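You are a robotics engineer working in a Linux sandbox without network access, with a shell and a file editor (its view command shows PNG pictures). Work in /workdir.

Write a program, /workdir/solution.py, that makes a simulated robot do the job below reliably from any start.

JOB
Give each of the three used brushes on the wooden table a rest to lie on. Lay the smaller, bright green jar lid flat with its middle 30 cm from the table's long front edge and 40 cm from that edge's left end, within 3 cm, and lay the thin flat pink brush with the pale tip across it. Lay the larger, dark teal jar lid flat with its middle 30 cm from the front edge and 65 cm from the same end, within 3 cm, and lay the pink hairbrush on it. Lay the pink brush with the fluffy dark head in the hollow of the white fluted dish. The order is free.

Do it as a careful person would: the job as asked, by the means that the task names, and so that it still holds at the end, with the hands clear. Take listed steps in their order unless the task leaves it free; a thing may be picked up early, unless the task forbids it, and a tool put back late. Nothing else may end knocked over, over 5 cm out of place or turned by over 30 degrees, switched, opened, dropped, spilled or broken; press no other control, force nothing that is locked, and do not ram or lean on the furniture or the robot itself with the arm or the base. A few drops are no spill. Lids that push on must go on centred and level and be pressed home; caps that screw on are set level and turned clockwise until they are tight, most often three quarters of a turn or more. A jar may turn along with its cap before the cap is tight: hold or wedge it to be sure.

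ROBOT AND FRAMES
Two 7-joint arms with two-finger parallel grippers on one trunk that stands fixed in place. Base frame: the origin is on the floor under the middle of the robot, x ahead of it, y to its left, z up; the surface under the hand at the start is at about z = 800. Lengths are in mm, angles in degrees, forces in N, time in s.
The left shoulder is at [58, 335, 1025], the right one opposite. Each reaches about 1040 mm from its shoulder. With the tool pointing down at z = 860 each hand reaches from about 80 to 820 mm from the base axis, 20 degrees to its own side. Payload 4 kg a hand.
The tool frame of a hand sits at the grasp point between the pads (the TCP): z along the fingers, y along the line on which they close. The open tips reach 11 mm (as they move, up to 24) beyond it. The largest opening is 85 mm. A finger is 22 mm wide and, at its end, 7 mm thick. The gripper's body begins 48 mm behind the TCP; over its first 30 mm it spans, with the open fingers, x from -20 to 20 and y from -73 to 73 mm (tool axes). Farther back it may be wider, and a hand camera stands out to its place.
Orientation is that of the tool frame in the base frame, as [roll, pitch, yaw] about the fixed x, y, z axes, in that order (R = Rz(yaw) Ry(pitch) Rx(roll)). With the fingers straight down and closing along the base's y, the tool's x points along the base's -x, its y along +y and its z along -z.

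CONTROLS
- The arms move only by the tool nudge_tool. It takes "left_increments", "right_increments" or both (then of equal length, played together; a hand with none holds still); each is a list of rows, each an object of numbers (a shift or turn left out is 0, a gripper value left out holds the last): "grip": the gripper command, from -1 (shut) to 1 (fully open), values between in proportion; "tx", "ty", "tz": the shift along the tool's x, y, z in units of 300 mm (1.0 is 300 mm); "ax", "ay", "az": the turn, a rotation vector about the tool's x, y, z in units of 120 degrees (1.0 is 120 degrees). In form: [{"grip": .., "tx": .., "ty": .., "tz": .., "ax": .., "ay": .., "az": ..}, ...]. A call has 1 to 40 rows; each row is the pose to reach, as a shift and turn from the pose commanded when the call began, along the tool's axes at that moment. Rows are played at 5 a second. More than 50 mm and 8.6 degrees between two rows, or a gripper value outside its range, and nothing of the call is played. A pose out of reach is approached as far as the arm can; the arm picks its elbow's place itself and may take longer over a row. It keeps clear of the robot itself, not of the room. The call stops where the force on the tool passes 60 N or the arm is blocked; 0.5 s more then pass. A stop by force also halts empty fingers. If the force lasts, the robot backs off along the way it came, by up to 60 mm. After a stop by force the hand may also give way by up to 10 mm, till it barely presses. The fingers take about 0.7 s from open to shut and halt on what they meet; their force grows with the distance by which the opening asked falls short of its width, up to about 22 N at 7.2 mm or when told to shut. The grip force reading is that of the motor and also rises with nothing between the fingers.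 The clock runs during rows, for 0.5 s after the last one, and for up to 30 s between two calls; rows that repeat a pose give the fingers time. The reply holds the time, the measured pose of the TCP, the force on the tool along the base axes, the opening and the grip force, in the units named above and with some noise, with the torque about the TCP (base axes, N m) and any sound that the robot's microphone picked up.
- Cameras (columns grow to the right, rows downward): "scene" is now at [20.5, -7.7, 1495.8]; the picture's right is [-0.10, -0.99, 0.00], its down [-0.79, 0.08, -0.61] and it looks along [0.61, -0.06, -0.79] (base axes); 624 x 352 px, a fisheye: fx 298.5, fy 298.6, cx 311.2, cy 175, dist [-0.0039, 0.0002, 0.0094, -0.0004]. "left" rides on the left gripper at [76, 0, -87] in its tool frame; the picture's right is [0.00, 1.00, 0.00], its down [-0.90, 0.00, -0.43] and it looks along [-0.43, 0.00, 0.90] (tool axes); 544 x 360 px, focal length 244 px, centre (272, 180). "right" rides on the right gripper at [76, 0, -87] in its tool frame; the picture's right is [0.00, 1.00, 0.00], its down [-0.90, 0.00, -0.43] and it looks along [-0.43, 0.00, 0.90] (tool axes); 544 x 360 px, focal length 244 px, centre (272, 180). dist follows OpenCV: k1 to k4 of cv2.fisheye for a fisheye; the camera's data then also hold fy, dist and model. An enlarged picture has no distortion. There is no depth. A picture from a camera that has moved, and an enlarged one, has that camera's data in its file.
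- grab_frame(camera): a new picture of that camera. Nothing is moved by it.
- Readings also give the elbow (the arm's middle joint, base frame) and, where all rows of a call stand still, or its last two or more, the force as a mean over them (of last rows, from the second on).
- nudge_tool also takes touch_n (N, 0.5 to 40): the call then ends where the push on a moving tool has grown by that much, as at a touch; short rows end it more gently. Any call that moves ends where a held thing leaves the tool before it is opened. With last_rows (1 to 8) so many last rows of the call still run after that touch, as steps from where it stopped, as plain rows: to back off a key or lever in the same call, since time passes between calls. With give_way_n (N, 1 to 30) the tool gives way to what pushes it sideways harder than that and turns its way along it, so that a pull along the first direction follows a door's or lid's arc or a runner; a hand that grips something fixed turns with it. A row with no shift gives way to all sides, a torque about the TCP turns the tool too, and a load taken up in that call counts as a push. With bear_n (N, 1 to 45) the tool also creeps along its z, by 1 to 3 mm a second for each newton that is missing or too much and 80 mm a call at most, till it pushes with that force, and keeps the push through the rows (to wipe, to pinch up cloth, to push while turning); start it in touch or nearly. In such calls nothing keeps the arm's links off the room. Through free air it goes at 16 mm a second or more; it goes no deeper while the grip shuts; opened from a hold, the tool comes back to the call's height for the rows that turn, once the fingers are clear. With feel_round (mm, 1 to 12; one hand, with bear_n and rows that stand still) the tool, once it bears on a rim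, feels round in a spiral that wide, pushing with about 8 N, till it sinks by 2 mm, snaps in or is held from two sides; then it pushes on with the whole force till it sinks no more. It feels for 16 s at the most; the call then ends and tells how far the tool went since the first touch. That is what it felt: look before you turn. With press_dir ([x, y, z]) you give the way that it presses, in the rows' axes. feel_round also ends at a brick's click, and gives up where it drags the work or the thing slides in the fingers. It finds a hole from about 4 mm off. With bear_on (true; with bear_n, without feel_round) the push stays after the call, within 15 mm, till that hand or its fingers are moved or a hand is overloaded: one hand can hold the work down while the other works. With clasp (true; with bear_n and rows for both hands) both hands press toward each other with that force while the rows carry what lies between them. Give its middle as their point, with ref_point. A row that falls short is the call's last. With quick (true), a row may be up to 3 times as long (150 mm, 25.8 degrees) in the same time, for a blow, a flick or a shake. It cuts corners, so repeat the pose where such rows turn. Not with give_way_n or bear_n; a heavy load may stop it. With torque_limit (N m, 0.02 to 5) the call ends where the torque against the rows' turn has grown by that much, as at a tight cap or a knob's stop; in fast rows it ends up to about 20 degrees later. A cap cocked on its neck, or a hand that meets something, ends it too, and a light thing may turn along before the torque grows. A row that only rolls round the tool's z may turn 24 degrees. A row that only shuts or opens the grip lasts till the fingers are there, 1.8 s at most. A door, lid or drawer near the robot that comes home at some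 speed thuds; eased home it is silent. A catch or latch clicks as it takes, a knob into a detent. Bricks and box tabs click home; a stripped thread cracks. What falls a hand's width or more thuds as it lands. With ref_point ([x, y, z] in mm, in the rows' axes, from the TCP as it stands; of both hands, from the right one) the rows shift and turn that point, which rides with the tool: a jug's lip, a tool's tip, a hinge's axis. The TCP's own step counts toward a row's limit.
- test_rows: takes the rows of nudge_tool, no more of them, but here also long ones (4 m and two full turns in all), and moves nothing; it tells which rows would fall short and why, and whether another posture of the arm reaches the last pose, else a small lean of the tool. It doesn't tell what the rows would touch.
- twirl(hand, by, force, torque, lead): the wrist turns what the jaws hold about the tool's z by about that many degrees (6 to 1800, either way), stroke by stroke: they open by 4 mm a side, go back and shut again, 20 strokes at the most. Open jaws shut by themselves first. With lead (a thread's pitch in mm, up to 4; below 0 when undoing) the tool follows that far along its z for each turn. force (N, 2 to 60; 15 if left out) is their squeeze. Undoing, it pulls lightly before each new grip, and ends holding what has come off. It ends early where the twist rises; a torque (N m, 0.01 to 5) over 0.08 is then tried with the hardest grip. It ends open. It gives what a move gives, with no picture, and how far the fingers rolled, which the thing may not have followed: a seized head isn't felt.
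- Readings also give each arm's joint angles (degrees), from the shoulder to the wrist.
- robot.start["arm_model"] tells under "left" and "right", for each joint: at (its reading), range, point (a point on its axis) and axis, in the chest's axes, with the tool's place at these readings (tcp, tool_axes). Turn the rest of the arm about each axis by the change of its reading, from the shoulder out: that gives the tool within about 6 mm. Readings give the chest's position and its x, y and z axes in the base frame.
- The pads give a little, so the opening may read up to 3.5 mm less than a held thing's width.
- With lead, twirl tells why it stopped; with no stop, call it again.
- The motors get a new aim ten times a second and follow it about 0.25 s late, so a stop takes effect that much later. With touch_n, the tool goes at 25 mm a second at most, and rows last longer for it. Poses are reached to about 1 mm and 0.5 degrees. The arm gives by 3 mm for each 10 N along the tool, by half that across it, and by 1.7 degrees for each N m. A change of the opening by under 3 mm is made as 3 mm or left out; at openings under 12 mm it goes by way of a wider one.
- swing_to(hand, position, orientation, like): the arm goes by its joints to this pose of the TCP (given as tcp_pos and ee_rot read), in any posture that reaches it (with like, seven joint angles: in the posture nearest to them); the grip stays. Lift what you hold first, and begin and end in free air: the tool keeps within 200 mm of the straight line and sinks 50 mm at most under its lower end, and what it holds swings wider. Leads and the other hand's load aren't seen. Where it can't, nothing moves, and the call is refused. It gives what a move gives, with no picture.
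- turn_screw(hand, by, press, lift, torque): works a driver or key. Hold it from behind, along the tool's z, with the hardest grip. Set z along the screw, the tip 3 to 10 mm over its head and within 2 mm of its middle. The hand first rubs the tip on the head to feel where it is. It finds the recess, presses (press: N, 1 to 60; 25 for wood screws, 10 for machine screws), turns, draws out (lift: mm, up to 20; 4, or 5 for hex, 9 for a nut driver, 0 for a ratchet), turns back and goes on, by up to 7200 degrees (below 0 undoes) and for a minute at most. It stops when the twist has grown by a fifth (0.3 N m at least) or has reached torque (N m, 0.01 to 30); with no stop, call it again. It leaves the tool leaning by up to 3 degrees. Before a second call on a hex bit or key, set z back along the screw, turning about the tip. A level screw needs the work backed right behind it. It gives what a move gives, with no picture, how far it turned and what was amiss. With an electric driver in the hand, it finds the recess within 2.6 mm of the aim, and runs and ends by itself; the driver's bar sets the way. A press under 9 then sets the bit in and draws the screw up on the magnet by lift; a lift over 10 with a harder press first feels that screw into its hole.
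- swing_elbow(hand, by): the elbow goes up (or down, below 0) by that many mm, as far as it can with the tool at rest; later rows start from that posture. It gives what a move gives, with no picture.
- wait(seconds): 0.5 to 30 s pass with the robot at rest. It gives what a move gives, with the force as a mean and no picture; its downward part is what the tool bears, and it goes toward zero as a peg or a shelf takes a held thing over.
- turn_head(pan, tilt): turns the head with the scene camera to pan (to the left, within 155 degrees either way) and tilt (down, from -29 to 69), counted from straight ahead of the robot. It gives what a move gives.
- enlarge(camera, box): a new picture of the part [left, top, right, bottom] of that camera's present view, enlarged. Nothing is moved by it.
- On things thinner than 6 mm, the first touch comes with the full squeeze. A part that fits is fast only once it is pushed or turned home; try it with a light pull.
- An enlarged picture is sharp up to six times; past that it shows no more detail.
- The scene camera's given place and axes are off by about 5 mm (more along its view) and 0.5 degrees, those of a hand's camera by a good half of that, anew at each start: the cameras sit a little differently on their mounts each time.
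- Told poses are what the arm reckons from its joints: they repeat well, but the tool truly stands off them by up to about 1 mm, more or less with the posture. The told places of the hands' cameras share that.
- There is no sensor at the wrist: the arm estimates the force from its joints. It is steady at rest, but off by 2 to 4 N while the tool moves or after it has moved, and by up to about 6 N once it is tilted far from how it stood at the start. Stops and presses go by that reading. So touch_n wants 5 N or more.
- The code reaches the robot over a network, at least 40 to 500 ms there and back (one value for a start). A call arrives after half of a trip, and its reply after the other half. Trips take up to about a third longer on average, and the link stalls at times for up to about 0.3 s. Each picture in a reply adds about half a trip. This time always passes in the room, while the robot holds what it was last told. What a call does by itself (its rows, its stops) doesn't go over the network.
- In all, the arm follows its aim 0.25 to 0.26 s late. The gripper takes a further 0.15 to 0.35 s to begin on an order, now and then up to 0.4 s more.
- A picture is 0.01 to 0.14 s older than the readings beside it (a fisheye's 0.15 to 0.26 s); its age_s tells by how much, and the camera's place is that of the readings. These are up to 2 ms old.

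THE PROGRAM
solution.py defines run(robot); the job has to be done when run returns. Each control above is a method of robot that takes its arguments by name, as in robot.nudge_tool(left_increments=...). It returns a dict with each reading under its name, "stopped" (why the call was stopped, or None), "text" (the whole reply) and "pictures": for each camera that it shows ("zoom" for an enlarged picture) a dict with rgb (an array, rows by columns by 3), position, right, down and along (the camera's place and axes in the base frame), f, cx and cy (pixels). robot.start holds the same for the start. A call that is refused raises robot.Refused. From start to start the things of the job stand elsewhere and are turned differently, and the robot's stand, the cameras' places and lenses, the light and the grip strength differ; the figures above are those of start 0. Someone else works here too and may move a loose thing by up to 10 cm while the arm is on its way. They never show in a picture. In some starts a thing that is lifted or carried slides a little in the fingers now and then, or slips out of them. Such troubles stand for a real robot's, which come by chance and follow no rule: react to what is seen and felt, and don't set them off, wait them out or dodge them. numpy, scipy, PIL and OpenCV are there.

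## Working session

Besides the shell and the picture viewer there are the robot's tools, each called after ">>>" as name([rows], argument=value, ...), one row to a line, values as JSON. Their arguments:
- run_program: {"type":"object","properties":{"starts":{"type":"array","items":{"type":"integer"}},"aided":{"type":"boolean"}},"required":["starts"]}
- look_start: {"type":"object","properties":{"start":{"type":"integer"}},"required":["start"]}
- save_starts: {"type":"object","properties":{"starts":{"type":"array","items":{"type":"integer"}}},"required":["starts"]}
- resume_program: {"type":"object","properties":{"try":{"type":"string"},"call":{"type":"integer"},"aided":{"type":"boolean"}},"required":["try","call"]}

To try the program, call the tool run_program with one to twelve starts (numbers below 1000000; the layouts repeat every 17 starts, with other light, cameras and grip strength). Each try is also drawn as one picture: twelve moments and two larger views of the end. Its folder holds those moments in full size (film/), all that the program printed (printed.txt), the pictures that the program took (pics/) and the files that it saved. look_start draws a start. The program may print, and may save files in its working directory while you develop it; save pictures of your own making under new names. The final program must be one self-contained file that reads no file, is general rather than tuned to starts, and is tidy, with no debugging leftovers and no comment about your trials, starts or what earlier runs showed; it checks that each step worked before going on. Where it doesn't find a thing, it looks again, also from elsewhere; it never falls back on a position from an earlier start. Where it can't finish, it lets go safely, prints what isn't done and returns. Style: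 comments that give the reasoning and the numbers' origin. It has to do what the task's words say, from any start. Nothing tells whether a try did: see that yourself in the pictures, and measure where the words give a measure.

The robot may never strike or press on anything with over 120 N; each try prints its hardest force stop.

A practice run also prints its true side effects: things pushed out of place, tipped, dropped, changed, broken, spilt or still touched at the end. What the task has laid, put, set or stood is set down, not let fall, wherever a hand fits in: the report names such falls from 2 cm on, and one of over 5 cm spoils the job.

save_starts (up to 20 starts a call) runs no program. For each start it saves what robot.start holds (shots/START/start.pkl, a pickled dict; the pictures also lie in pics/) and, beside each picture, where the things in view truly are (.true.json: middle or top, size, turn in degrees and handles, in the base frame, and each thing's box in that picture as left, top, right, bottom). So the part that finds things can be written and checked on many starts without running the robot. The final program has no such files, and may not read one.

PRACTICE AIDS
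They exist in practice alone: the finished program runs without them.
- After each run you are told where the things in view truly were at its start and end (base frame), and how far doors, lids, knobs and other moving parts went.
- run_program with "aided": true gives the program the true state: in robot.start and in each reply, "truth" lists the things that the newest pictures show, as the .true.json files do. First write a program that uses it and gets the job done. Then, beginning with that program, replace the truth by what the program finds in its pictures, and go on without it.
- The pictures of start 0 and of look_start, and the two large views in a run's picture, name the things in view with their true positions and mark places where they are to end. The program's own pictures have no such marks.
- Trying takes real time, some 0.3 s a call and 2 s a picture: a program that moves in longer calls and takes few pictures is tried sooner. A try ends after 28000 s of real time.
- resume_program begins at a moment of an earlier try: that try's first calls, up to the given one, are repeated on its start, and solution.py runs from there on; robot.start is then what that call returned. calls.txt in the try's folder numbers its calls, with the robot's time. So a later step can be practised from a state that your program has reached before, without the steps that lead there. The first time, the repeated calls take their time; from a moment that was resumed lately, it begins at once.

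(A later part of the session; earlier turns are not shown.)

View /workdir/runs/009_start0/film.png

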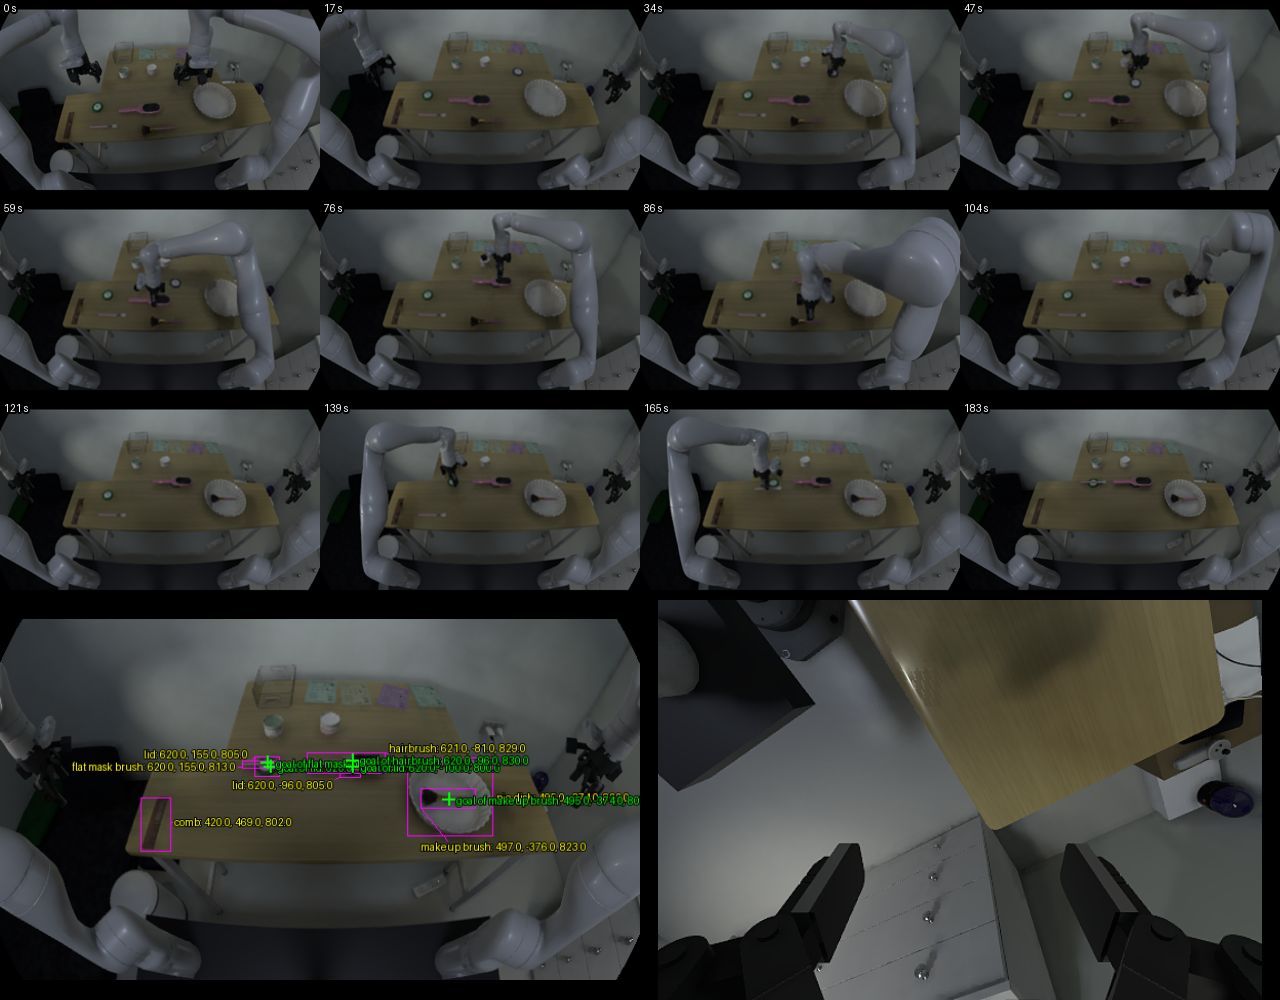

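```bash
cd /workdir && cut -c1-190 runs/009_start0/debug.txt | head -150
```

```text
1 t4 left 17  [349.4, 600.8, 1060.3] [180.0, -0.0, -60.0] F [0.5, -0.8, -0.8] w 85.1 0.0 j [-13.0, 3.0, 100.0] 
2 t8 right 17  [349.9, -600.0, 1059.9] [180.0, 0.0, 60.0] F [1.1, 0.7, -1.0] w 85.1 0.0 j [-14.0, 3.0, 100.0] 
3 turn_head {'pan': 0, 'tilt': 55}
4 enlarge scene
5 enlarge scene
      fit teal lid reach 750 h 0 [712.2, -248.8, 0.0] moved 297 q 0.84 seen 1.00
      fit dish reach 750 h 0 [488.5, -370.8, 0.0] moved 376 q 0.83 seen 1.00
      fit green lid reach 750 h 0 [524.8, 300.5, 0.0] moved 302 q 0.81 seen 1.00
      fit hairbrush reach 750 h 0 [484.5, 51.0, 269.6] moved 83 q 0.76 seen 1.00
      fit fluffy brush reach 750 h 0 [357.5, -43.0, 91.5] moved 197 q 0.71 seen 1.00
      fit flat brush reach 750 h 0 [396.2, 251.8, 270.0] moved 295 q 0.91 seen 1.00
      fit table's front left corner reach 750 h 0 [307.2, 554.8, 0.0] moved 606 q 0.97 seen 1.00
6 t16 left 11  [437.9, 423.7, 1059.3] [180.0, 0.0, -135.0] F [-1.2, 0.0, -0.1] w 85.1 0.0 j [-35.0, 8.0, 140.0] 
7 grab_frame left
      fit table's front left corner reach 45 h 0 [319.2, 554.5, -0.0] moved 12 q 0.90 seen 0.70
8 t20 left 11  [349.6, 600.2, 1059.7] [-180.0, -0.0, -60.0] F [0.4, -0.3, -0.4] w 85.1 0.1 j [-14.0, 3.0, 100.0] 
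9 t23 right 13  [711.8, -248.1, 900.1] [-180.0, 0.0, 53.0] F [0.4, 0.2, 0.3] w 85.1 0.1 j [-16.0, 14.0, 40.0] 
10 grab_frame right
      fit teal lid reach 160 h 0 [718.8, -250.0, 0.0] moved 7 q 0.99 seen 1.00
11 t25 right 2  [718.8, -249.5, 899.7] [-180.0, 0.0, 53.0] F [0.4, 0.3, 0.2] w 85.1 0.0 j [-16.0, 14.0, 40.0] 
12 t29 right 18 7 [719.3, -250.8, 817.5] [-180.0, 0.0, 52.0] F [-0.1, -0.3, 0.3] w 85.1 0.0 j [-15.0, 14.0, 39.0] 
13 grab_frame right
      fit teal lid reach 160 h 0 [718.0, -250.8, 0.0] moved 1 q 0.97 seen 1.00
14 t32 right 2  [719.5, -250.7, 817.9] [-180.0, 0.0, 52.0] F [-0.1, -0.2, 0.3] w 71.3 21.9 j [-15.0, 14.0, 39.0] 
15 t33 right 2  [719.0, -250.9, 828.4] [-180.0, 0.0, 52.0] F [0.4, -0.3, -0.4] w 71.3 21.6 j [-16.0, 14.0, 39.0] 
16 t34 right 4  [695.0, -211.5, 830.2] [-180.0, -0.0, 52.0] F [-0.5, -0.3, -0.4] w 71.3 21.9 j [-15.0, 14.0, 34.0] 
17 t36 right 4  [669.7, -172.6, 828.2] [180.0, 0.0, 52.0] F [-0.3, 0.6, -0.2] w 71.3 22.1 j [-15.0, 14.0, 30.0] 
18 t37 right 4  [644.0, -134.7, 829.2] [180.0, 0.0, 52.0] F [-0.4, 0.6, -1.4] w 70.7 20.8 j [-15.0, 14.0, 25.0] 
19 t39 right 4  [619.1, -95.3, 829.5] [180.0, 0.0, 52.0] F [-0.4, 0.0, -1.6] w 70.7 20.5 j [-15.0, 13.0, 21.0] 
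20 grab_frame right
      fit teal lid reach 30 h 12 [619.1, -94.6, -0.3] moved 1 q 0.99 seen 0.75
21 t40 right 2  [619.2, -96.5, 829.0] [180.0, 0.0, 52.0] F [-0.3, 0.0, -1.5] w 70.7 20.8 j [-15.0, 13.0, 21.0] 
22 t41 right 3 7 [619.4, -96.5, 821.8] [180.0, 0.0, 52.0] F [-0.5, 1.0, -0.8] w 70.7 20.8 j [-15.0, 14.0, 21.0] 
23 t43 right 7 5 [619.2, -96.4, 818.2] [180.0, 0.0, 52.0] F [-1.3, 0.9, -0.7] w 70.7 20.6 j [-15.0, 14.0, 21.0] stopped in row 7 (right hand): the force on the tool changed by as much as was
24 t45 right 2  [619.3, -96.4, 818.2] [180.0, 0.0, 52.0] F [-1.1, 1.0, -0.9] w 85.1 0.0 j [-15.0, 14.0, 21.0] 
25 t47 right 6  [619.4, -95.8, 899.8] [180.0, 0.0, 52.0] F [0.8, 0.5, -1.2] w 85.1 0.0 j [-16.0, 12.0, 22.0] 
26 t48 right 2  [619.5, -96.7, 899.9] [180.0, 0.0, 52.0] F [0.8, 0.5, -1.2] w 85.1 0.1 j [-16.0, 12.0, 22.0] 
27 grab_frame right
      fit teal lid reach 160 h 0 [619.3, -95.9, -0.3] moved 0 q 0.99 seen 1.00
28 t50 right 6  [484.3, 28.3, 900.6] [-180.0, -0.0, 90.0] F [-0.7, 0.4, 0.3] w 85.1 0.0 j [-25.0, 18.0, 37.0] 
29 grab_frame right
      fit hairbrush reach 160 h 0 [489.5, 48.2, 270.2] moved 6 q 0.83 seen 0.89
30 t52 right 2  [489.1, 26.8, 899.9] [-180.0, -0.0, 90.0] F [-1.0, 0.8, -0.2] w 85.1 0.0 j [-25.0, 18.0, 38.0] 
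31 t56 right 17 7 [490.0, 26.0, 820.3] [180.0, 0.0, 90.0] F [1.7, 0.0, -0.8] w 85.1 0.1 j [-23.0, 21.0, 35.0] 
32 grab_frame right
      fit hairbrush reach 160 h 0 [489.5, 49.5, 269.7] moved 1 q 0.75 seen 0.72
33 t59 right 2  [490.0, 25.9, 820.5] [180.0, 0.0, 90.0] F [1.6, 0.0, -0.9] w 63.2 21.2 j [-23.0, 21.0, 35.0] 
34 t60 right 2  [490.3, 25.9, 831.6] [-180.0, -0.0, 90.0] F [1.4, 0.0, -2.0] w 63.2 21.3 j [-23.0, 20.0, 36.0] 
35 t62 right 4  [521.9, -7.1, 832.3] [-180.0, -0.0, 90.0] F [0.0, 0.1, -0.3] w 63.2 21.4 j [-23.0, 20.0, 41.0] 
36 t63 right 2  [522.5, -5.9, 841.0] [-180.0, -0.0, 90.0] F [0.3, -0.2, -1.6] w 63.2 22.3 j [-24.0, 20.0, 41.0] 
37 t64 right 4  [554.7, -39.1, 842.0] [180.0, 0.0, 90.0] F [0.7, 0.5, -1.8] w 63.2 21.3 j [-24.0, 20.0, 46.0] 
38 t66 right 4  [587.5, -71.9, 841.9] [180.0, 0.0, 90.0] F [-0.6, 0.3, -0.9] w 63.2 21.7 j [-24.0, 20.0, 50.0] 
39 t68 right 4  [619.1, -103.1, 841.0] [180.0, 0.0, 90.0] F [-0.1, -0.4, -0.9] w 63.2 21.7 j [-24.0, 20.0, 55.0] 
40 grab_frame right
      fit hairbrush reach 30 h 21 [618.8, -81.1, 270.3] moved 0 q 0.77 seen 0.46
      fit teal lid reach 160 h 0 [620.1, -95.7, -0.3] moved 1 q 0.36 seen 0.88
41 t69 right 2  [619.5, -104.2, 841.4] [-180.0, 0.0, 90.0] F [-0.1, -0.2, -1.2] w 63.2 21.4 j [-24.0, 20.0, 55.0] 
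42 t70 right 3 7 [620.1, -104.2, 834.6] [180.0, 0.0, 90.0] F [0.4, 0.5, -0.4] w 63.2 21.6 j [-23.0, 21.0, 55.0] 
43 t72 right 14 5 [619.7, -103.8, 830.0] [180.0, 0.0, 90.0] F [0.4, 0.1, 0.7] w 63.2 22.0 j [-23.0, 21.0, 55.0] stopped in row 7 (right hand): the force on the tool changed by as much as was
44 t74 right 2  [619.8, -103.9, 830.0] [180.0, 0.0, 90.0] F [0.9, -0.2, 0.0] w 85.1 0.0 j [-23.0, 21.0, 55.0] 
45 t76 right 5  [619.2, -103.8, 900.5] [180.0, 0.0, 90.0] F [0.5, 1.0, -1.3] w 84.8 0.1 j [-24.0, 19.0, 57.0] 
46 t77 right 2  [620.0, -103.7, 899.5] [180.0, 0.0, 90.0] F [0.4, 0.3, -1.3] w 85.1 0.1 j [-24.0, 19.0, 57.0] 
47 grab_frame right
      fit teal lid reach 160 h 0 [619.6, -95.7, -0.3] moved 0 q 0.34 seen 1.00
      fit hairbrush reach 160 h 10 [619.1, -81.5, 270.4] moved 1 q 0.82 seen 0.88
48 t81 right 13  [488.4, -371.4, 1018.9] [-180.0, -0.0, -5.0] F [-0.9, 1.4, -0.7] w 84.8 0.0 j [-3.0, 1.0, 0.0] 
49 grab_frame right
      fit dish reach 160 h 0 [493.8, -372.5, 0.0] moved 6 q 0.75 seen 0.85
50 t84 right 12  [356.9, -42.9, 900.7] [180.0, -0.0, -88.0] F [0.1, 0.4, -1.1] w 85.1 0.1 j [32.0, -17.0, -116.0] 
51 grab_frame right
      fit fluffy brush reach 160 h 0 [362.5, -43.0, 92.0] moved 5 q 0.82 seen 1.00
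52 t86 right 2  [363.0, -43.6, 900.1] [180.0, -0.0, -88.0] F [-0.4, 0.4, -0.7] w 44.5 0.1 j [32.0, -17.0, -115.0] 
53 t90 right 16 7 [361.8, -42.8, 826.0] [180.0, 0.0, -88.0] F [-0.1, 0.4, 0.1] w 44.5 0.1 j [27.0, -23.0, -109.0] 
54 grab_frame right
      fit fluffy brush reach 160 h 0 [362.0, -39.8, 92.0] moved 3 q 0.76 seen 0.89
55 t92 right 2  [361.9, -42.7, 826.3] [180.0, 0.0, -88.0] F [-0.1, 0.4, 0.1] w 14.0 22.0 j [27.0, -23.0, -109.0] 
56 t94 right 2  [362.3, -42.8, 837.8] [180.0, -0.0, -88.0] F [0.0, 1.8, -0.8] w 14.0 22.0 j [28.0, -22.0, -111.0] 
57 t95 right 4  [383.9, -97.8, 837.8] [180.0, -0.0, -88.0] F [1.0, 1.4, -0.8] w 14.0 21.6 j [28.0, -21.0, -103.0] 
58 t96 right 4  [405.6, -152.2, 838.1] [-180.0, -0.0, -88.0] F [0.3, 1.1, -0.3] w 14.0 21.6 j [28.0, -21.0, -94.0] 
59 t98 right 4  [406.8, -153.2, 883.2] [180.0, -0.0, -88.0] F [0.7, -0.4, -0.7] w 14.0 22.3 j [31.0, -17.0, -97.0] 
60 t100 right 4  [426.8, -207.5, 882.7] [-180.0, 0.0, -88.0] F [-0.3, 1.9, -0.1] w 14.0 22.0 j [31.0, -17.0, -89.0] 
61 t101 right 4  [450.1, -262.3, 883.0] [180.0, -0.0, -88.0] F [0.2, 0.3, -0.6] w 14.0 21.8 j [32.0, -17.0, -80.0] 
62 t102 right 4  [471.1, -317.8, 882.8] [-180.0, -0.0, -88.0] F [-0.8, 1.6, -1.1] w 14.0 21.8 j [32.0, -18.0, -72.0] 
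63 t104 right 4  [494.3, -372.6, 882.1] [180.0, 0.0, -88.0] F [1.0, 1.5, -1.0] w 14.0 21.7 j [31.0, -19.0, -64.0] 
64 grab_frame right
      fit fluffy brush reach 30 h 56 [493.3, -372.8, 91.7] moved 1 q 0.82 seen 0.46
      fit dish reach 160 h 0 [496.2, -375.0, 0.0] moved 4 q 0.57 seen 0.44
65 t106 right 2  [496.2, -374.6, 883.8] [-180.0, -0.0, -88.0] F [0.2, 0.9, -0.2] w 14.0 22.1 j [31.0, -19.0, -64.0] 
66 t108 right 11 7 [495.8, -374.2, 837.8] [180.0, -0.0, -88.0] F [1.4, 0.3, -0.3] w 14.0 22.1 j [30.0, -23.0, -61.0] 
67 t110 right 12 5 [496.4, -375.1, 833.0] [-180.0, 0.0, -88.0] F [1.6, 0.8, -0.5] w 14.0 22.2 j [29.0, -24.0, -60.0] stopped in row 6 (right hand): the force on the tool changed by as much a
68 t112 right 2  [496.4, -375.1, 833.0] [-180.0, 0.0, -88.0] F [1.6, 1.0, -0.7] w 43.9 0.0 j [30.0, -24.0, -60.0] 
69 t114 right 5  [496.1, -374.6, 900.1] [180.0, 0.0, -88.0] F [1.0, 0.1, -0.8] w 43.9 0.1 j [33.0, -19.0, -64.0] 
70 t115 right 2  [496.2, -374.7, 900.1] [180.0, 0.0, -88.0] F [1.0, 0.1, -0.8] w 85.1 0.1 j [33.0, -19.0, -64.0] 
71 grab_frame right
      fit dish reach 160 h 0 [496.0, -371.5, 0.0] moved 4 q 0.77 seen 0.62
      fit fluffy brush reach 160 h 7 [496.9, -374.3, 90.8] moved 1 q 0.80 seen 1.00
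72 t121 right 20  [350.1, -600.1, 1060.6] [180.0, 0.0, 60.0] F [1.5, 1.0, -0.1] w 85.1 0.1 j [15.0, -3.0, 106.0] 
73 t124 left 10  [524.9, 300.8, 900.9] [-180.0, 0.0, -64.0] F [0.4, -0.2, -0.6] w 85.1 0.1 j [-21.0, 13.0, 49.0] 
74 grab_frame left
      fit green lid reach 160 h 0 [530.0, 298.5, 0.0] moved 6 q 1.00 seen 1.00
      fit flat brush reach 20 h 0 [397.8, 247.2, 269.9] moved 5 q 0.88 seen 0.83
75 t126 left 2  [529.7, 299.1, 899.5] [-180.0, 0.0, -64.0] F [-1.0, -0.1, 0.0] w 85.1 0.0 j [-21.0, 13.0, 49.0] 
76 t131 left 18 7 [530.0, 297.7, 817.4] [-180.0, 0.0, -64.0] F [0.7, -1.7, 0.2] w 85.1 0.0 j [-18.0, 16.0, 46.0] 
77 grab_frame left
      fit green lid reach 160 h 0 [530.0, 298.0, 0.0] moved 0 q 0.95 seen 1.00
78 t133 left 2  [529.9, 297.7, 817.5] [-180.0, 0.0, -64.0] F [0.7, -1.6, 0.0] w 72.0 21.9 j [-18.0, 16.0, 46.0] 
79 t134 left 2  [530.5, 297.4, 829.1] [180.0, 0.0, -64.0] F [0.0, -0.4, -1.1] w 72.0 22.1 j [-18.0, 16.0, 47.0] 
80 t136 left 4  [558.7, 249.5, 828.8] [-180.0, -0.0, -64.0] F [1.2, -0.7, -0.7] w 72.0 21.8 j [-18.0, 16.0, 43.0] 
81 t137 left 4  [590.0, 202.0, 829.0] [180.0, 0.0, -64.0] F [0.5, 0.0, 0.6] w 72.0 21.9 j [-17.0, 15.0, 39.0] 
82 t139 left 4  [619.7, 154.6, 829.2] [-180.0, -0.0, -64.0] F [-0.3, 0.0, 0.3] w 72.0 21.6 j [-17.0, 15.0, 37.0] 
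83 grab_frame left
      fit green lid reach 30 h 12 [619.2, 154.8, 0.1] moved 1 q 0.92 seen 0.73
84 t140 left 2  [619.6, 154.8, 829.4] [-180.0, 0.0, -64.0] F [-0.5, -0.4, 0.3] w 72.0 21.9 j [-17.0, 15.0, 37.0] 
85 t142 left 3 7 [619.1, 154.7, 821.9] [180.0, 0.0, -64.0] F [0.7, 0.1, 0.3] w 72.0 21.6 j [-17.0, 15.0, 37.0] 
86 t144 left 7 5 [620.1, 154.3, 817.5] [180.0, 0.0, -64.0] F [-0.6, 0.3, 0.7] w 72.0 21.8 j [-17.0, 15.0, 37.0] stopped in row 7 (left hand): the force on the tool changed by as much as was 
87 t145 left 2  [620.1, 154.3, 817.5] [180.0, 0.0, -64.0] F [-0.3, 0.6, 0.3] w 84.8 0.0 j [-17.0, 15.0, 37.0] 
88 t147 left 6  [620.3, 154.7, 900.1] [-180.0, 0.0, -64.0] F [-0.5, -2.2, -0.5] w 84.8 0.1 j [-18.0, 14.0, 38.0] 
89 t148 left 2  [619.2, 153.7, 900.0] [180.0, -0.0, -64.0] F [-0.5, -1.3, -1.1] w 84.8 0.1 j [-18.0, 14.0, 38.0] 
90 grab_frame left
      fit green lid reach 160 h 0 [619.9, 154.4, 0.1] moved 0 q 0.99 seen 1.00
91 t151 left 7  [397.4, 247.4, 900.4] [180.0, 0.0, -90.0] F [-0.5, -1.1, -0.7] w 84.8 0.1 j [-29.0, 13.0, 63.0] 
92 grab_frame left
      fit flat brush reach 160 h 0 [399.8, 249.2, 270.2] moved 3 q 0.99 seen 1.00
93 t153 left 2  [400.6, 249.4, 899.9] [180.0, 0.0, -90.0] F [0.3, -1.6, -0.4] w 41.9 0.0 j [-29.0, 13.0, 63.0] 
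94 t156 left 16 7 [399.4, 249.0, 826.2] [-180.0, -0.0, -90.0] F [-0.7, -1.1, -0.3] w 41.9 0.0 j [-23.0, 20.0, 57.0] 
95 grab_frame left
      fit flat brush reach 160 h 0 [399.0, 249.2, 269.7] moved 1 q 0.98 seen 1.00
96 t159 left 2  [399.6, 249.0, 826.5] [-180.0, -0.0, -90.0] F [-0.8, -1.1, -0.2] w 12.1 21.7 j [-23.0, 20.0, 57.0] 
97 t160 left 2  [400.0, 248.8, 838.0] [-180.0, -0.0, -90.0] F [0.3, -0.5, -1.4] w 12.1 21.8 j [-24.0, 18.0, 58.0] 
98 t161 left 4  [454.0, 225.5, 837.0] [180.0, 0.0, -90.0] F [-1.7, -0.8, -0.9] w 12.1 22.1 j [-24.0, 19.0, 57.0] 
99 t163 left 5  [510.4, 201.5, 838.6] [-180.0, 0.0, -90.0] F [-1.6, -0.3, -1.0] w 12.1 22.0 j [-23.0, 19.0, 57.0] 
100 t164 left 2  [509.9, 201.5, 847.4] [180.0, -0.0, -90.0] F [0.4, -1.3, -0.8] w 12.1 22.0 j [-24.0, 18.0, 58.0] 
101 t166 left 4  [564.3, 178.7, 847.7] [-180.0, 0.0, -90.0] F [-0.1, -2.1, 0.2] w 12.1 21.4 j [-23.0, 19.0, 58.0] 
102 t167 left 5  [619.8, 153.5, 847.5] [-180.0, -0.0, -90.0] F [0.5, 0.1, -0.2] w 12.1 22.0 j [-22.0, 19.0, 60.0] 
103 grab_frame left
      fit flat brush reach 30 h 22 [620.8, 153.0, 269.8] moved 1 q 0.93 seen 0.57
      fit green lid reach 160 h 0 [619.7, 153.7, 0.1] moved 1 q 0.81 seen 0.69
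104 t169 left 2  [620.0, 155.6, 847.2] [-180.0, -0.0, -90.0] F [0.9, -1.3, 0.1] w 12.1 22.0 j [-22.0, 19.0, 60.0] 
105 t170 left 3 7 [620.2, 155.8, 840.3] [-180.0, -0.0, -90.0] F [0.2, -0.9, -0.6] w 12.1 21.6 j [-22.0, 19.0, 60.0] 
106 t172 left 14 5 [620.1, 155.4, 839.1] [-180.0, -0.0, -90.0] F [-0.5, -0.4, -0.3] w 12.1 21.8 j [-22.0, 19.0, 60.0] stopped in row 5 (left hand): the force on the tool changed by as much a
107 t173 left 2  [620.1, 155.5, 839.1] [-180.0, -0.0, -90.0] F [-0.3, -0.7, -1.0] w 41.9 0.2 j [-22.0, 19.0, 60.0] 
108 t175 left 5  [619.8, 155.1, 900.4] [-180.0, -0.0, -90.0] F [0.2, -0.9, -1.3] w 41.9 0.1 j [-23.0, 18.0, 61.0] 
109 t177 left 2  [620.4, 155.3, 899.6] [180.0, 0.0, -90.0] F [-0.1, -1.2, -0.7] w 85.1 0.1 j [-23.0, 18.0, 61.0] 
110 grab_frame left
      fit green lid reach 160 h 0 [620.4, 155.2, 0.1] moved 2 q 0.84 seen 1.00
      fit flat brush reach 160 h 10 [619.6, 154.9, 270.4] moved 0 q 0.98 seen 1.00
111 t181 left 14  [350.1, 600.6, 1060.0] [-180.0, 0.0, -60.0] F [-1.2, -2.1, -0.6] w 85.1 0.0 j [-10.0, 2.0, 101.0] 
112 turn_head {'pan': 0, 'tilt': 55}
113 enlarge scene
114 enlarge scene
```

```bash
cd /workdir; ls; ls runs; cat dev/build.sh; cat dev/dbg.py; sed -n 1,330p dev/main.py
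```

```text
dev
pics
runs
shots
solution.py
start0
002_start0
003_start0
004_start0
004_start1
005_start11
005_start12
005_start14
005_start16
005_start2
005_start3
005_start4
005_start5
005_start6
005_start7
005_start8
005_start9
006_start16
006_start6
007_start0
008_start2
009_start0
#!/bin/sh
cd /workdir; if [ "$1" = clean ]; then cp dev/main.py solution.py; else cat dev/main.py dev/dbg.py > solution.py; fi


# ======== development wrapper (not part of the final program)
import json as _json
_f = open('debug.txt', 'w'); _n = [0]; _log = []; _truth = {}
def _w(*a): print(*a, file=_f, flush=True)
_print = print
def print(*a, **k):
    _print(*a, **k)
    if 'file' not in k: _print('>>>', *a, file=_f, flush=True)
def _r(x, d=1): return np.round(np.array(x, float), d).tolist()
class _Robot:
    def __init__(s, r): s.r = r; s.start = r.start; s.Refused = r.Refused; s.state = dict(r.start)
    def __getattr__(s, name):
        def call(**kw):
            rep = getattr(s.r, name)(**kw); _n[0] += 1; s.state.update(rep)
            if name in ('grab_frame', 'enlarge'):
                cam = kw['camera']
                _log.append(dict(call=_n[0], cam=cam, truth=rep.get('truth', []), state={k: s.state[k] for k in s.state if k.startswith(cam + '_')}))
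                _json.dump(_log, open('log2.json', 'w')); _w(_n[0], name, cam)
            elif name == 'nudge_tool':
                h = 'left' if 'left_increments' in kw else 'right'
                snd = [l for l in rep['text'].split('\n') if 'sound' in l or 'hear' in l]
                _w(_n[0], 't%.0f' % rep['time_s'], h, len(kw[h + '_increments']), kw.get('touch_n', ''), rep[h + '_tcp_pos'], _r(rep[h + '_ee_rot'], 0), 'F', rep[h + '_force'], 'w', rep[h + '_gripper_width'], rep[h + '_gripper_force'], 'j', _r(rep[h + '_joint angles'], 0)[2::2], rep['stopped'] or '', *snd)
            else: _w(_n[0], name, kw)
            for t in rep.get('truth', []):
                if t['name'] in ('lid', 'flat mask brush', 'hairbrush', 'makeup brush', 'pie dish'):
                    key = t['name'] + str(t['centre'] + [t['yaw'], t['tilt']])
                    if key not in _truth: _truth[key] = 1; _w('        truth', key)
            return rep
        return call
_fit = fit
def fit(thing, views, expected, reach, height=0.0):
    r = _fit(thing, views, expected, reach, height)
    if reach != 20 or r[1] * r[2] > CLEAR_MATCH: _w('      fit', thing.name, 'reach', reach, 'h %.0f' % height, _r(r[0]), 'moved %.0f' % distance(r[0], expected), 'q %.2f seen %.2f' % r[1:])
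    return r
_run = run
def run(robot): _run(_Robot(robot))
"""Lay three brushes on their rests: two jar lids, each put on a measured spot, and a dish.

Things are found by fitting their outlines to colour maps of the pictures, roughly with the
head camera and closely with a hand's. Each is gripped from above, carried low, set down by
touch and looked at again; whatever is not where it belongs is then taken up anew.

Lengths are in mm, angles in degrees, forces in N. A pose is (x, y, heading) in the base frame.
Heights count from the table top, z from the floor.
"""
import itertools
import math
from collections import Counter
from dataclasses import dataclass

import cv2
import numpy as np
from scipy import ndimage
from scipy.spatial.transform import Rotation

TABLE_Z = 800.0
WORKSPACE = (550, 0, 0), 750    # the middle and half width of a square round all the arms reach
HOVER_Z = 900.0     # the fingertips clear the tallest thing near the work (a 49 mm jar) by 40 mm
HIGH_Z = 1020.0     # from here a hand's camera takes in the whole dish or the table's corner
CLEARANCE = 12.0    # under a carried thing; no more, so that a slip is only a short fall
CLEAR_MATCH = 0.45  # things in full view score 0.55 to 0.95, look-alikes 0.4 at the most
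TRIES = 20          # moves allowed for one brush and its rest; each slip uses up one


# ---------------------------------------------------------------- geometry

def wrap(angle):
    return (angle + 180) % 360 - 180


def unit(angle):
    return np.array([math.cos(math.radians(angle)), math.sin(math.radians(angle))])


def bearing(vector):
    return math.degrees(math.atan2(vector[1], vector[0]))


def distance(a, b):
    return math.hypot(a[0] - b[0], a[1] - b[1])


def place(points, pose):
    """Rows that begin with (u, v) in a thing's own frame, moved to one pose or to many."""
    points = np.asarray(points, float)
    pose = np.asarray(pose, float)[..., None, :]
    cos, sin = np.cos(np.radians(pose[..., 2])), np.sin(np.radians(pose[..., 2]))
    placed = np.broadcast_to(points, cos.shape[:-1] + points.shape).copy()
    placed[..., 0] = pose[..., 0] + cos * points[:, 0] - sin * points[:, 1]
    placed[..., 1] = pose[..., 1] + sin * points[:, 0] + cos * points[:, 1]
    return placed


def plane(centre, reach, pitch):
    """A square grid of points on the table top; x grows along the rows, y along the columns."""
    steps = np.arange(-(reach // pitch), reach // pitch + 1) * pitch
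    x, y = np.meshgrid(centre[0] + steps, centre[1] + steps, indexing="ij")
    return np.stack([x, y, np.full(x.shape, TABLE_Z)], axis=-1)


def gaps(discs, others):
    """Free space between each pair of discs, which are rows (x, y, radius, height)."""
    apart = np.linalg.norm(discs[:, None, :2] - others[None, :, :2], axis=-1)
    return apart - discs[:, None, 2] - others[None, :, 2]


def lift_over(moving, obstacles, margin):
    """How far the moving discs (height: their underside) must rise to clear the obstacles."""
    overlap = obstacles[None, :, 3] - moving[:, None, 3]
    return overlap[gaps(moving, obstacles) < margin].max(initial=0.0)


# ---------------------------------------------------------------- the things

def edge(corners, pitch=4):
    """Points along a line that has its colour on the left, with outward normals."""
    points, normals = [], []
    for a, b in zip(np.array(corners[:-1], float), np.array(corners[1:], float)):
        length = distance(a, b)
        count = max(1, round(length / pitch))
        points += [a + (b - a) * (i + 0.5) / count for i in range(count)]
        normals += [np.array([b[1] - a[1], a[0] - b[0], 0]) / length] * count
    return np.array(points), np.array(normals)


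def strip(*stations):
    """The outline of a long part, from stations (u, half width, height)."""
    corners = [(u, -half, h) for u, half, h in stations] + list(reversed(stations))
    return edge(corners + corners[:1])


def circle(radius, height, sides=48):
    return edge([(*(radius * unit(a)), height) for a in np.linspace(0, 360, sides + 1)])


def rod(first, last, radius, height):
    """Discs in a row along u, which stand for a part's bulk."""
    count = math.ceil((last - first) / radius) + 1
    return [(u, 0, radius, height) for u in np.linspace(first, last, count)]


def ring(ring_radius, radius, height):
    return [(*(ring_radius * unit(a)), radius, height) for a in range(0, 360, 8)]


@dataclass(eq=False)
class Thing:
    """A thing in its own frame: u runs from its middle toward a brush's head."""
    name: str
    parts: list                     # (colour, outline): what is fitted to the pictures
    bulk: list = ()                 # discs (u, v, radius, height): what can be bumped into
    grips: list = ()                # (u, width, thickness) where it can be held, best first
    seat: float = 0.0               # the u that belongs over the middle of its rest
    headings: range = range(0, 360, 5)
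    fit_needed: float = 0.45


# All sizes were measured on the things themselves, in close pictures and between the fingers.
LID_HEIGHT = 9.5
DISH_FLOOR = 7.0
ROUND = range(1)


def lid(name, colour):
    # A lid's colour is unique on the table, and a brush on it hides most of its rim.
    return Thing(name, [(colour, circle(36, 7.5))], [(0, 0, 36, LID_HEIGHT)],
                 grips=[(0, 72, LID_HEIGHT)], headings=ROUND, fit_needed=0.25)


GREEN_LID = lid("green lid", "green")
TEAL_LID = lid("teal lid", "teal")
DISH = Thing(
    "dish", [("pale", circle(130, 45))],
    [(0, 0, 95, DISH_FLOOR)] + ring(106, 9, 26) + ring(122, 11, 45),
    headings=ROUND, fit_needed=0.3)     # the rim shows against wood, not against the grey floor
FLAT_BRUSH = Thing(
    "flat brush",
    [("blush", strip((-77.5, 6, 5), (27, 6, 5))),
     ("pale", strip((27, 8, 5), (51, 8, 5), (72, 12, 4), (77.5, 7, 4)))],
    rod(-71, 20, 6, 8) + rod(35, 66, 12, 8),
    grips=[(0, 12, 8), (-25, 12, 8), (39, 16, 8), (-50, 12, 8)])
# It balances on a lid whose middle is between u = -9 and 55. The seat keeps well inside that
# and yet near the brush's own middle.
HAIRBRUSH = Thing(
    "hairbrush",
    [("pink", strip((-119, 4, 12), (-108, 14, 11), (-70, 14.5, 12), (-20, 11, 12), (7, 29, 9),
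                    (55, 35, 10), (96, 31, 12), (110, 20, 14), (119, 5, 12))),
     ("dark", strip((16, 13, 18), (30, 24, 22), (59, 26, 24), (92, 24, 22), (107, 11, 19)))],
    rod(-103, -10, 15, 20) + rod(30, 85, 33, 42),
    grips=[(22, 62, 20), (-25, 25, 18), (45, 68, 20)], seat=14)
FLUFFY_BRUSH = Thing(
    "fluffy brush",
    [("pink", strip((-86, 3, 6), (-65, 6, 8), (10, 6.5, 15))),
     ("dark", strip((48, 15, 19), (79, 25, 13), (91, 9, 16)))],
    rod(-79, 45, 8, 18) + rod(68, 72, 22, 31),
    grips=[(0, 14, 15), (-25, 14, 15), (-50, 14, 15)])
# The table's left end and front edge, without their rounded meeting; u runs into the table.
CORNER = Thing(
    "table's front left corner",
    [("wood", edge([(280, 0, 0), (25, 0, 0)])), ("wood", edge([(0, -25, 0), (0, -400, 0)]))],
    headings=range(-30, 31, 2))

# The lids' spots in the corner's frame, as the job gives them.
SPOTS = {GREEN_LID: (300, -400), TEAL_LID: (300, -650)}
# The hairbrush goes first: it is the largest, and lies between the others and their rests.
RESTS = {HAIRBRUSH: TEAL_LID, FLUFFY_BRUSH: DISH, FLAT_BRUSH: GREEN_LID}
THINGS = [*RESTS.values(), *RESTS]


# ---------------------------------------------------------------- seeing

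def ramp(value, zero, one):
    return np.clip((value - zero) / (one - zero), 0, 1).astype(np.float32)


def colour_maps(rgb):
    """For each colour, how surely (0 to 1) each pixel has it.

    Log ratios, taken relative to the wood in the same picture, do not depend on the camera's
    brightness or cast. The ramps lie midway between the values measured on the materials:
    blue is 0 on wood and 0.25 or more on all that is grey, white, pink or teal; rosy is -0.5 on
    the green lid, -0.3 on the teal one, 0 on wood and white, 0.2 on the flat brush and 0.45 or
    more on the other two; light is under -1 on dark bristles and down to -0.6 in shadow.
    """
    log = np.log(cv2.GaussianBlur(np.asarray(rgb, np.float32), (0, 0), 0.8) + 3)
    red, blue, light = log[..., 0] - log[..., 1], log[..., 2] - log[..., 1], log[..., 1]
    wood = (blue < -0.2) & (red > -0.1) & (red < 0.4) & (light > math.log(30))
    if not wood.any():
        wood[:] = True
    red, blue, light = (channel - np.median(channel[wood]) for channel in (red, blue, light))
    rosy = red + 0.35 * blue        # this mix is what a warm lamp leaves unchanged
    cool = ramp(blue, 0.1, 0.2)
    dark = ramp(light, -0.6, -0.95)
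    black = ramp(light, -0.95, -1.35)
    return {
        "wood": ramp(rosy, -0.22, -0.12) * (1 - cool) * (1 - black),
        "green": ramp(rosy, -0.14, -0.3) * (1 - cool),
        "teal": ramp(rosy, -0.08, -0.18) * cool,
        "pale": ramp(abs(rosy), 0.16, 0.08) * cool * (1 - dark),
        "blush": ramp(rosy, 0.07, 0.14) * ramp(rosy, 0.45, 0.33) * cool * (1 - dark),
        "pink": ramp(rosy, 0.24, 0.34) * cool * (1 - black),
        "dark": dark,
        "light": light,
    }


class View:
    """A picture without distortion, as colour maps that can be read at points in the room."""

    def __init__(self, picture):
        self.position = np.array(picture["position"], float)
        self.axes = np.array([picture["right"], picture["down"], picture["along"]], float)
        self.focal = picture["f"]
        self.centre = np.array([picture["cx"], picture["cy"]]) - 0.5    # as a pixel index
        self.maps = colour_maps(picture["rgb"])

    def pixels(self, points):
        local = (points - self.position) @ self.axes.T
        pixels = self.centre + self.focal * local[..., :2] / np.maximum(local[..., 2:], 1)
        return np.clip(pixels, -5000, 5000).astype(np.float32)

    def hide(self, points):
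        """Mark what lies behind the solid with these corners as unseen (NaN)."""
        hull = cv2.convexHull(self.pixels(points).astype(np.int32))
        for layer in self.maps.values():
            cv2.fillConvexPoly(layer, hull, math.nan)

    def read(self, colour, points):
        return cv2.remap(self.maps[colour], self.pixels(points), None, cv2.INTER_LINEAR,
                         borderValue=math.nan)


def read(views, colour, points):
    """The colour at a 2-D array of points, from whichever view shows them; NaN if none does."""
    return np.fmax.reduce([view.read(colour, points) for view in views])


def contrast(thing, views, poses, height):
    """For each pose and outline point: the part's colour just inside it less that just outside.

    The steps stay within the thinnest handle (12 mm); three of them give a smooth peak.
    """
    columns = []
    for colour, (points, normals) in thing.parts:
        steps = np.array([-4.5, -3, -1.5, 1.5, 3, 4.5])
        probes = (points + steps[:, None, None] * normals).reshape(-1, 3)
        values = read(views, colour, place(probes, poses) + (0, 0, TABLE_Z + height))
        inside, outside = values.reshape(len(poses), 2, 3, -1).mean(axis=2).transpose(1, 0, 2)
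        columns.append(inside - outside)
    return np.hstack(columns)


def rough_poses(thing, views, centre, reach, height):
    """The best place within reach of the centre for each heading, on a 3 mm top view."""
    pitch = 3
    rim = int(max(np.linalg.norm(points, axis=1).max() for _, (points, _) in thing.parts) / pitch) + 3
    grid = plane(centre, reach + rim * pitch, pitch)
    layers = [np.nan_to_num(read(views, colour, grid + (0, 0, height + points[:, 2].mean())))
              for colour, (points, _) in thing.parts]
    size = len(grid) - 2 * rim
    poses = []
    for heading in thing.headings:
        total = np.zeros((size, size), np.float32)
        for layer, (_, (points, normals)) in zip(layers, thing.parts):
            for step, add in ((-4, np.add), (4, np.subtract)):
                probes = place((points + step * normals)[::2, :2], (0, 0, heading))
                for i, j in np.round(probes / pitch).astype(int) + rim:
                    add(total, layer[i:i + size, j:j + size], out=total)
        i, j = np.unravel_index(total.argmax(), total.shape)
        poses.append((*grid[i + rim, j + rim, :2], heading))
    return np.array(poses)


def fit(thing, views, expected, reach, height=0.0):
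    """The thing's best pose within reach of the expected one: (pose, contrast, share seen)."""
    def score(poses):
        # An unseen point counts as a quarter of a match: more than a miss, less than a hit.
        return np.nan_to_num(contrast(thing, views, poses, height), nan=0.25).mean(axis=1)

    poses = rough_poses(thing, views, expected, reach, height)
    poses = np.vstack([expected, poses[np.argsort(-score(poses))[:4]]])
    turns = (0,) if thing.headings is ROUND else (0, -0.6, 0.6)
    nudges = np.array(list(itertools.product((0, -1, 1), (0, -1, 1), turns)))
    for step in (3, 3, 2, 2, 1, 1, 1, 0.5, 0.5, 0.25):
        trials = poses[:, None] + step * nudges
        scores = score(trials.reshape(-1, 3)).reshape(len(poses), -1)
        poses = trials[np.arange(len(poses)), scores.argmax(axis=1)]
    # Close up, a handle fits as well with its head turned out of the picture: so the expected
    # pose stands unless another is clearly better.
    scores = scores.max(axis=1)
    pose = poses[scores.argmax() if scores.max() > scores[0] + 0.08 else 0]
    values = contrast(thing, views, pose[None], height)[0]
    seen = ~np.isnan(values)
    return pose, values[seen].sum() / max(1, seen.sum()), seen.mean()


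def locate(thing, views, expected, reach, height=0.0):
    """The thing's pose, or None if the pictures do not show it.

    A partial match can confirm the expected place. Elsewhere most of the outline has to match,
    since one brush's handle alone looks much like another's.
    """
    pose, match, seen = fit(thing, views, expected, reach, height)
    confirmed = distance(pose, expected) < 25 and match > thing.fit_needed and seen > 0.25
    return pose if confirmed or match * seen > CLEAR_MATCH else None


def tip_reach(opening):
    """How far the fingertips stand beyond the TCP: they swing on 57 mm links, from 11 to 24."""
    return math.sqrt(57.15 ** 2 - (opening / 2 - 5.6) ** 2) - 32.65


def finger_solids(opening):
    """Corners, in the tool frame, of solids that enclose the pads, the links and the palm."""
    def slab(half_x, inner, outer, z):
        return [(x, y, z) for x in (-half_x, half_x) for y in (inner, outer)]

    half, tip = opening / 2, tip_reach(opening)
    pad = slab(12, half, half + 10, tip) + slab(14, half, half + 16, tip - 40)
    links = slab(14, half, half + 22, tip - 36) + slab(20, 5, 75, -62)
    palm = slab(34, 0, 40, -62)
    return [np.array(solid) * (1, side, 1) for solid in (pad, links, palm) for side in (1, -1)]


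def mount_error(view, tcp, axes):
    """By how much (tool frame) the wide open fingertips seem to stand off their true place.
```

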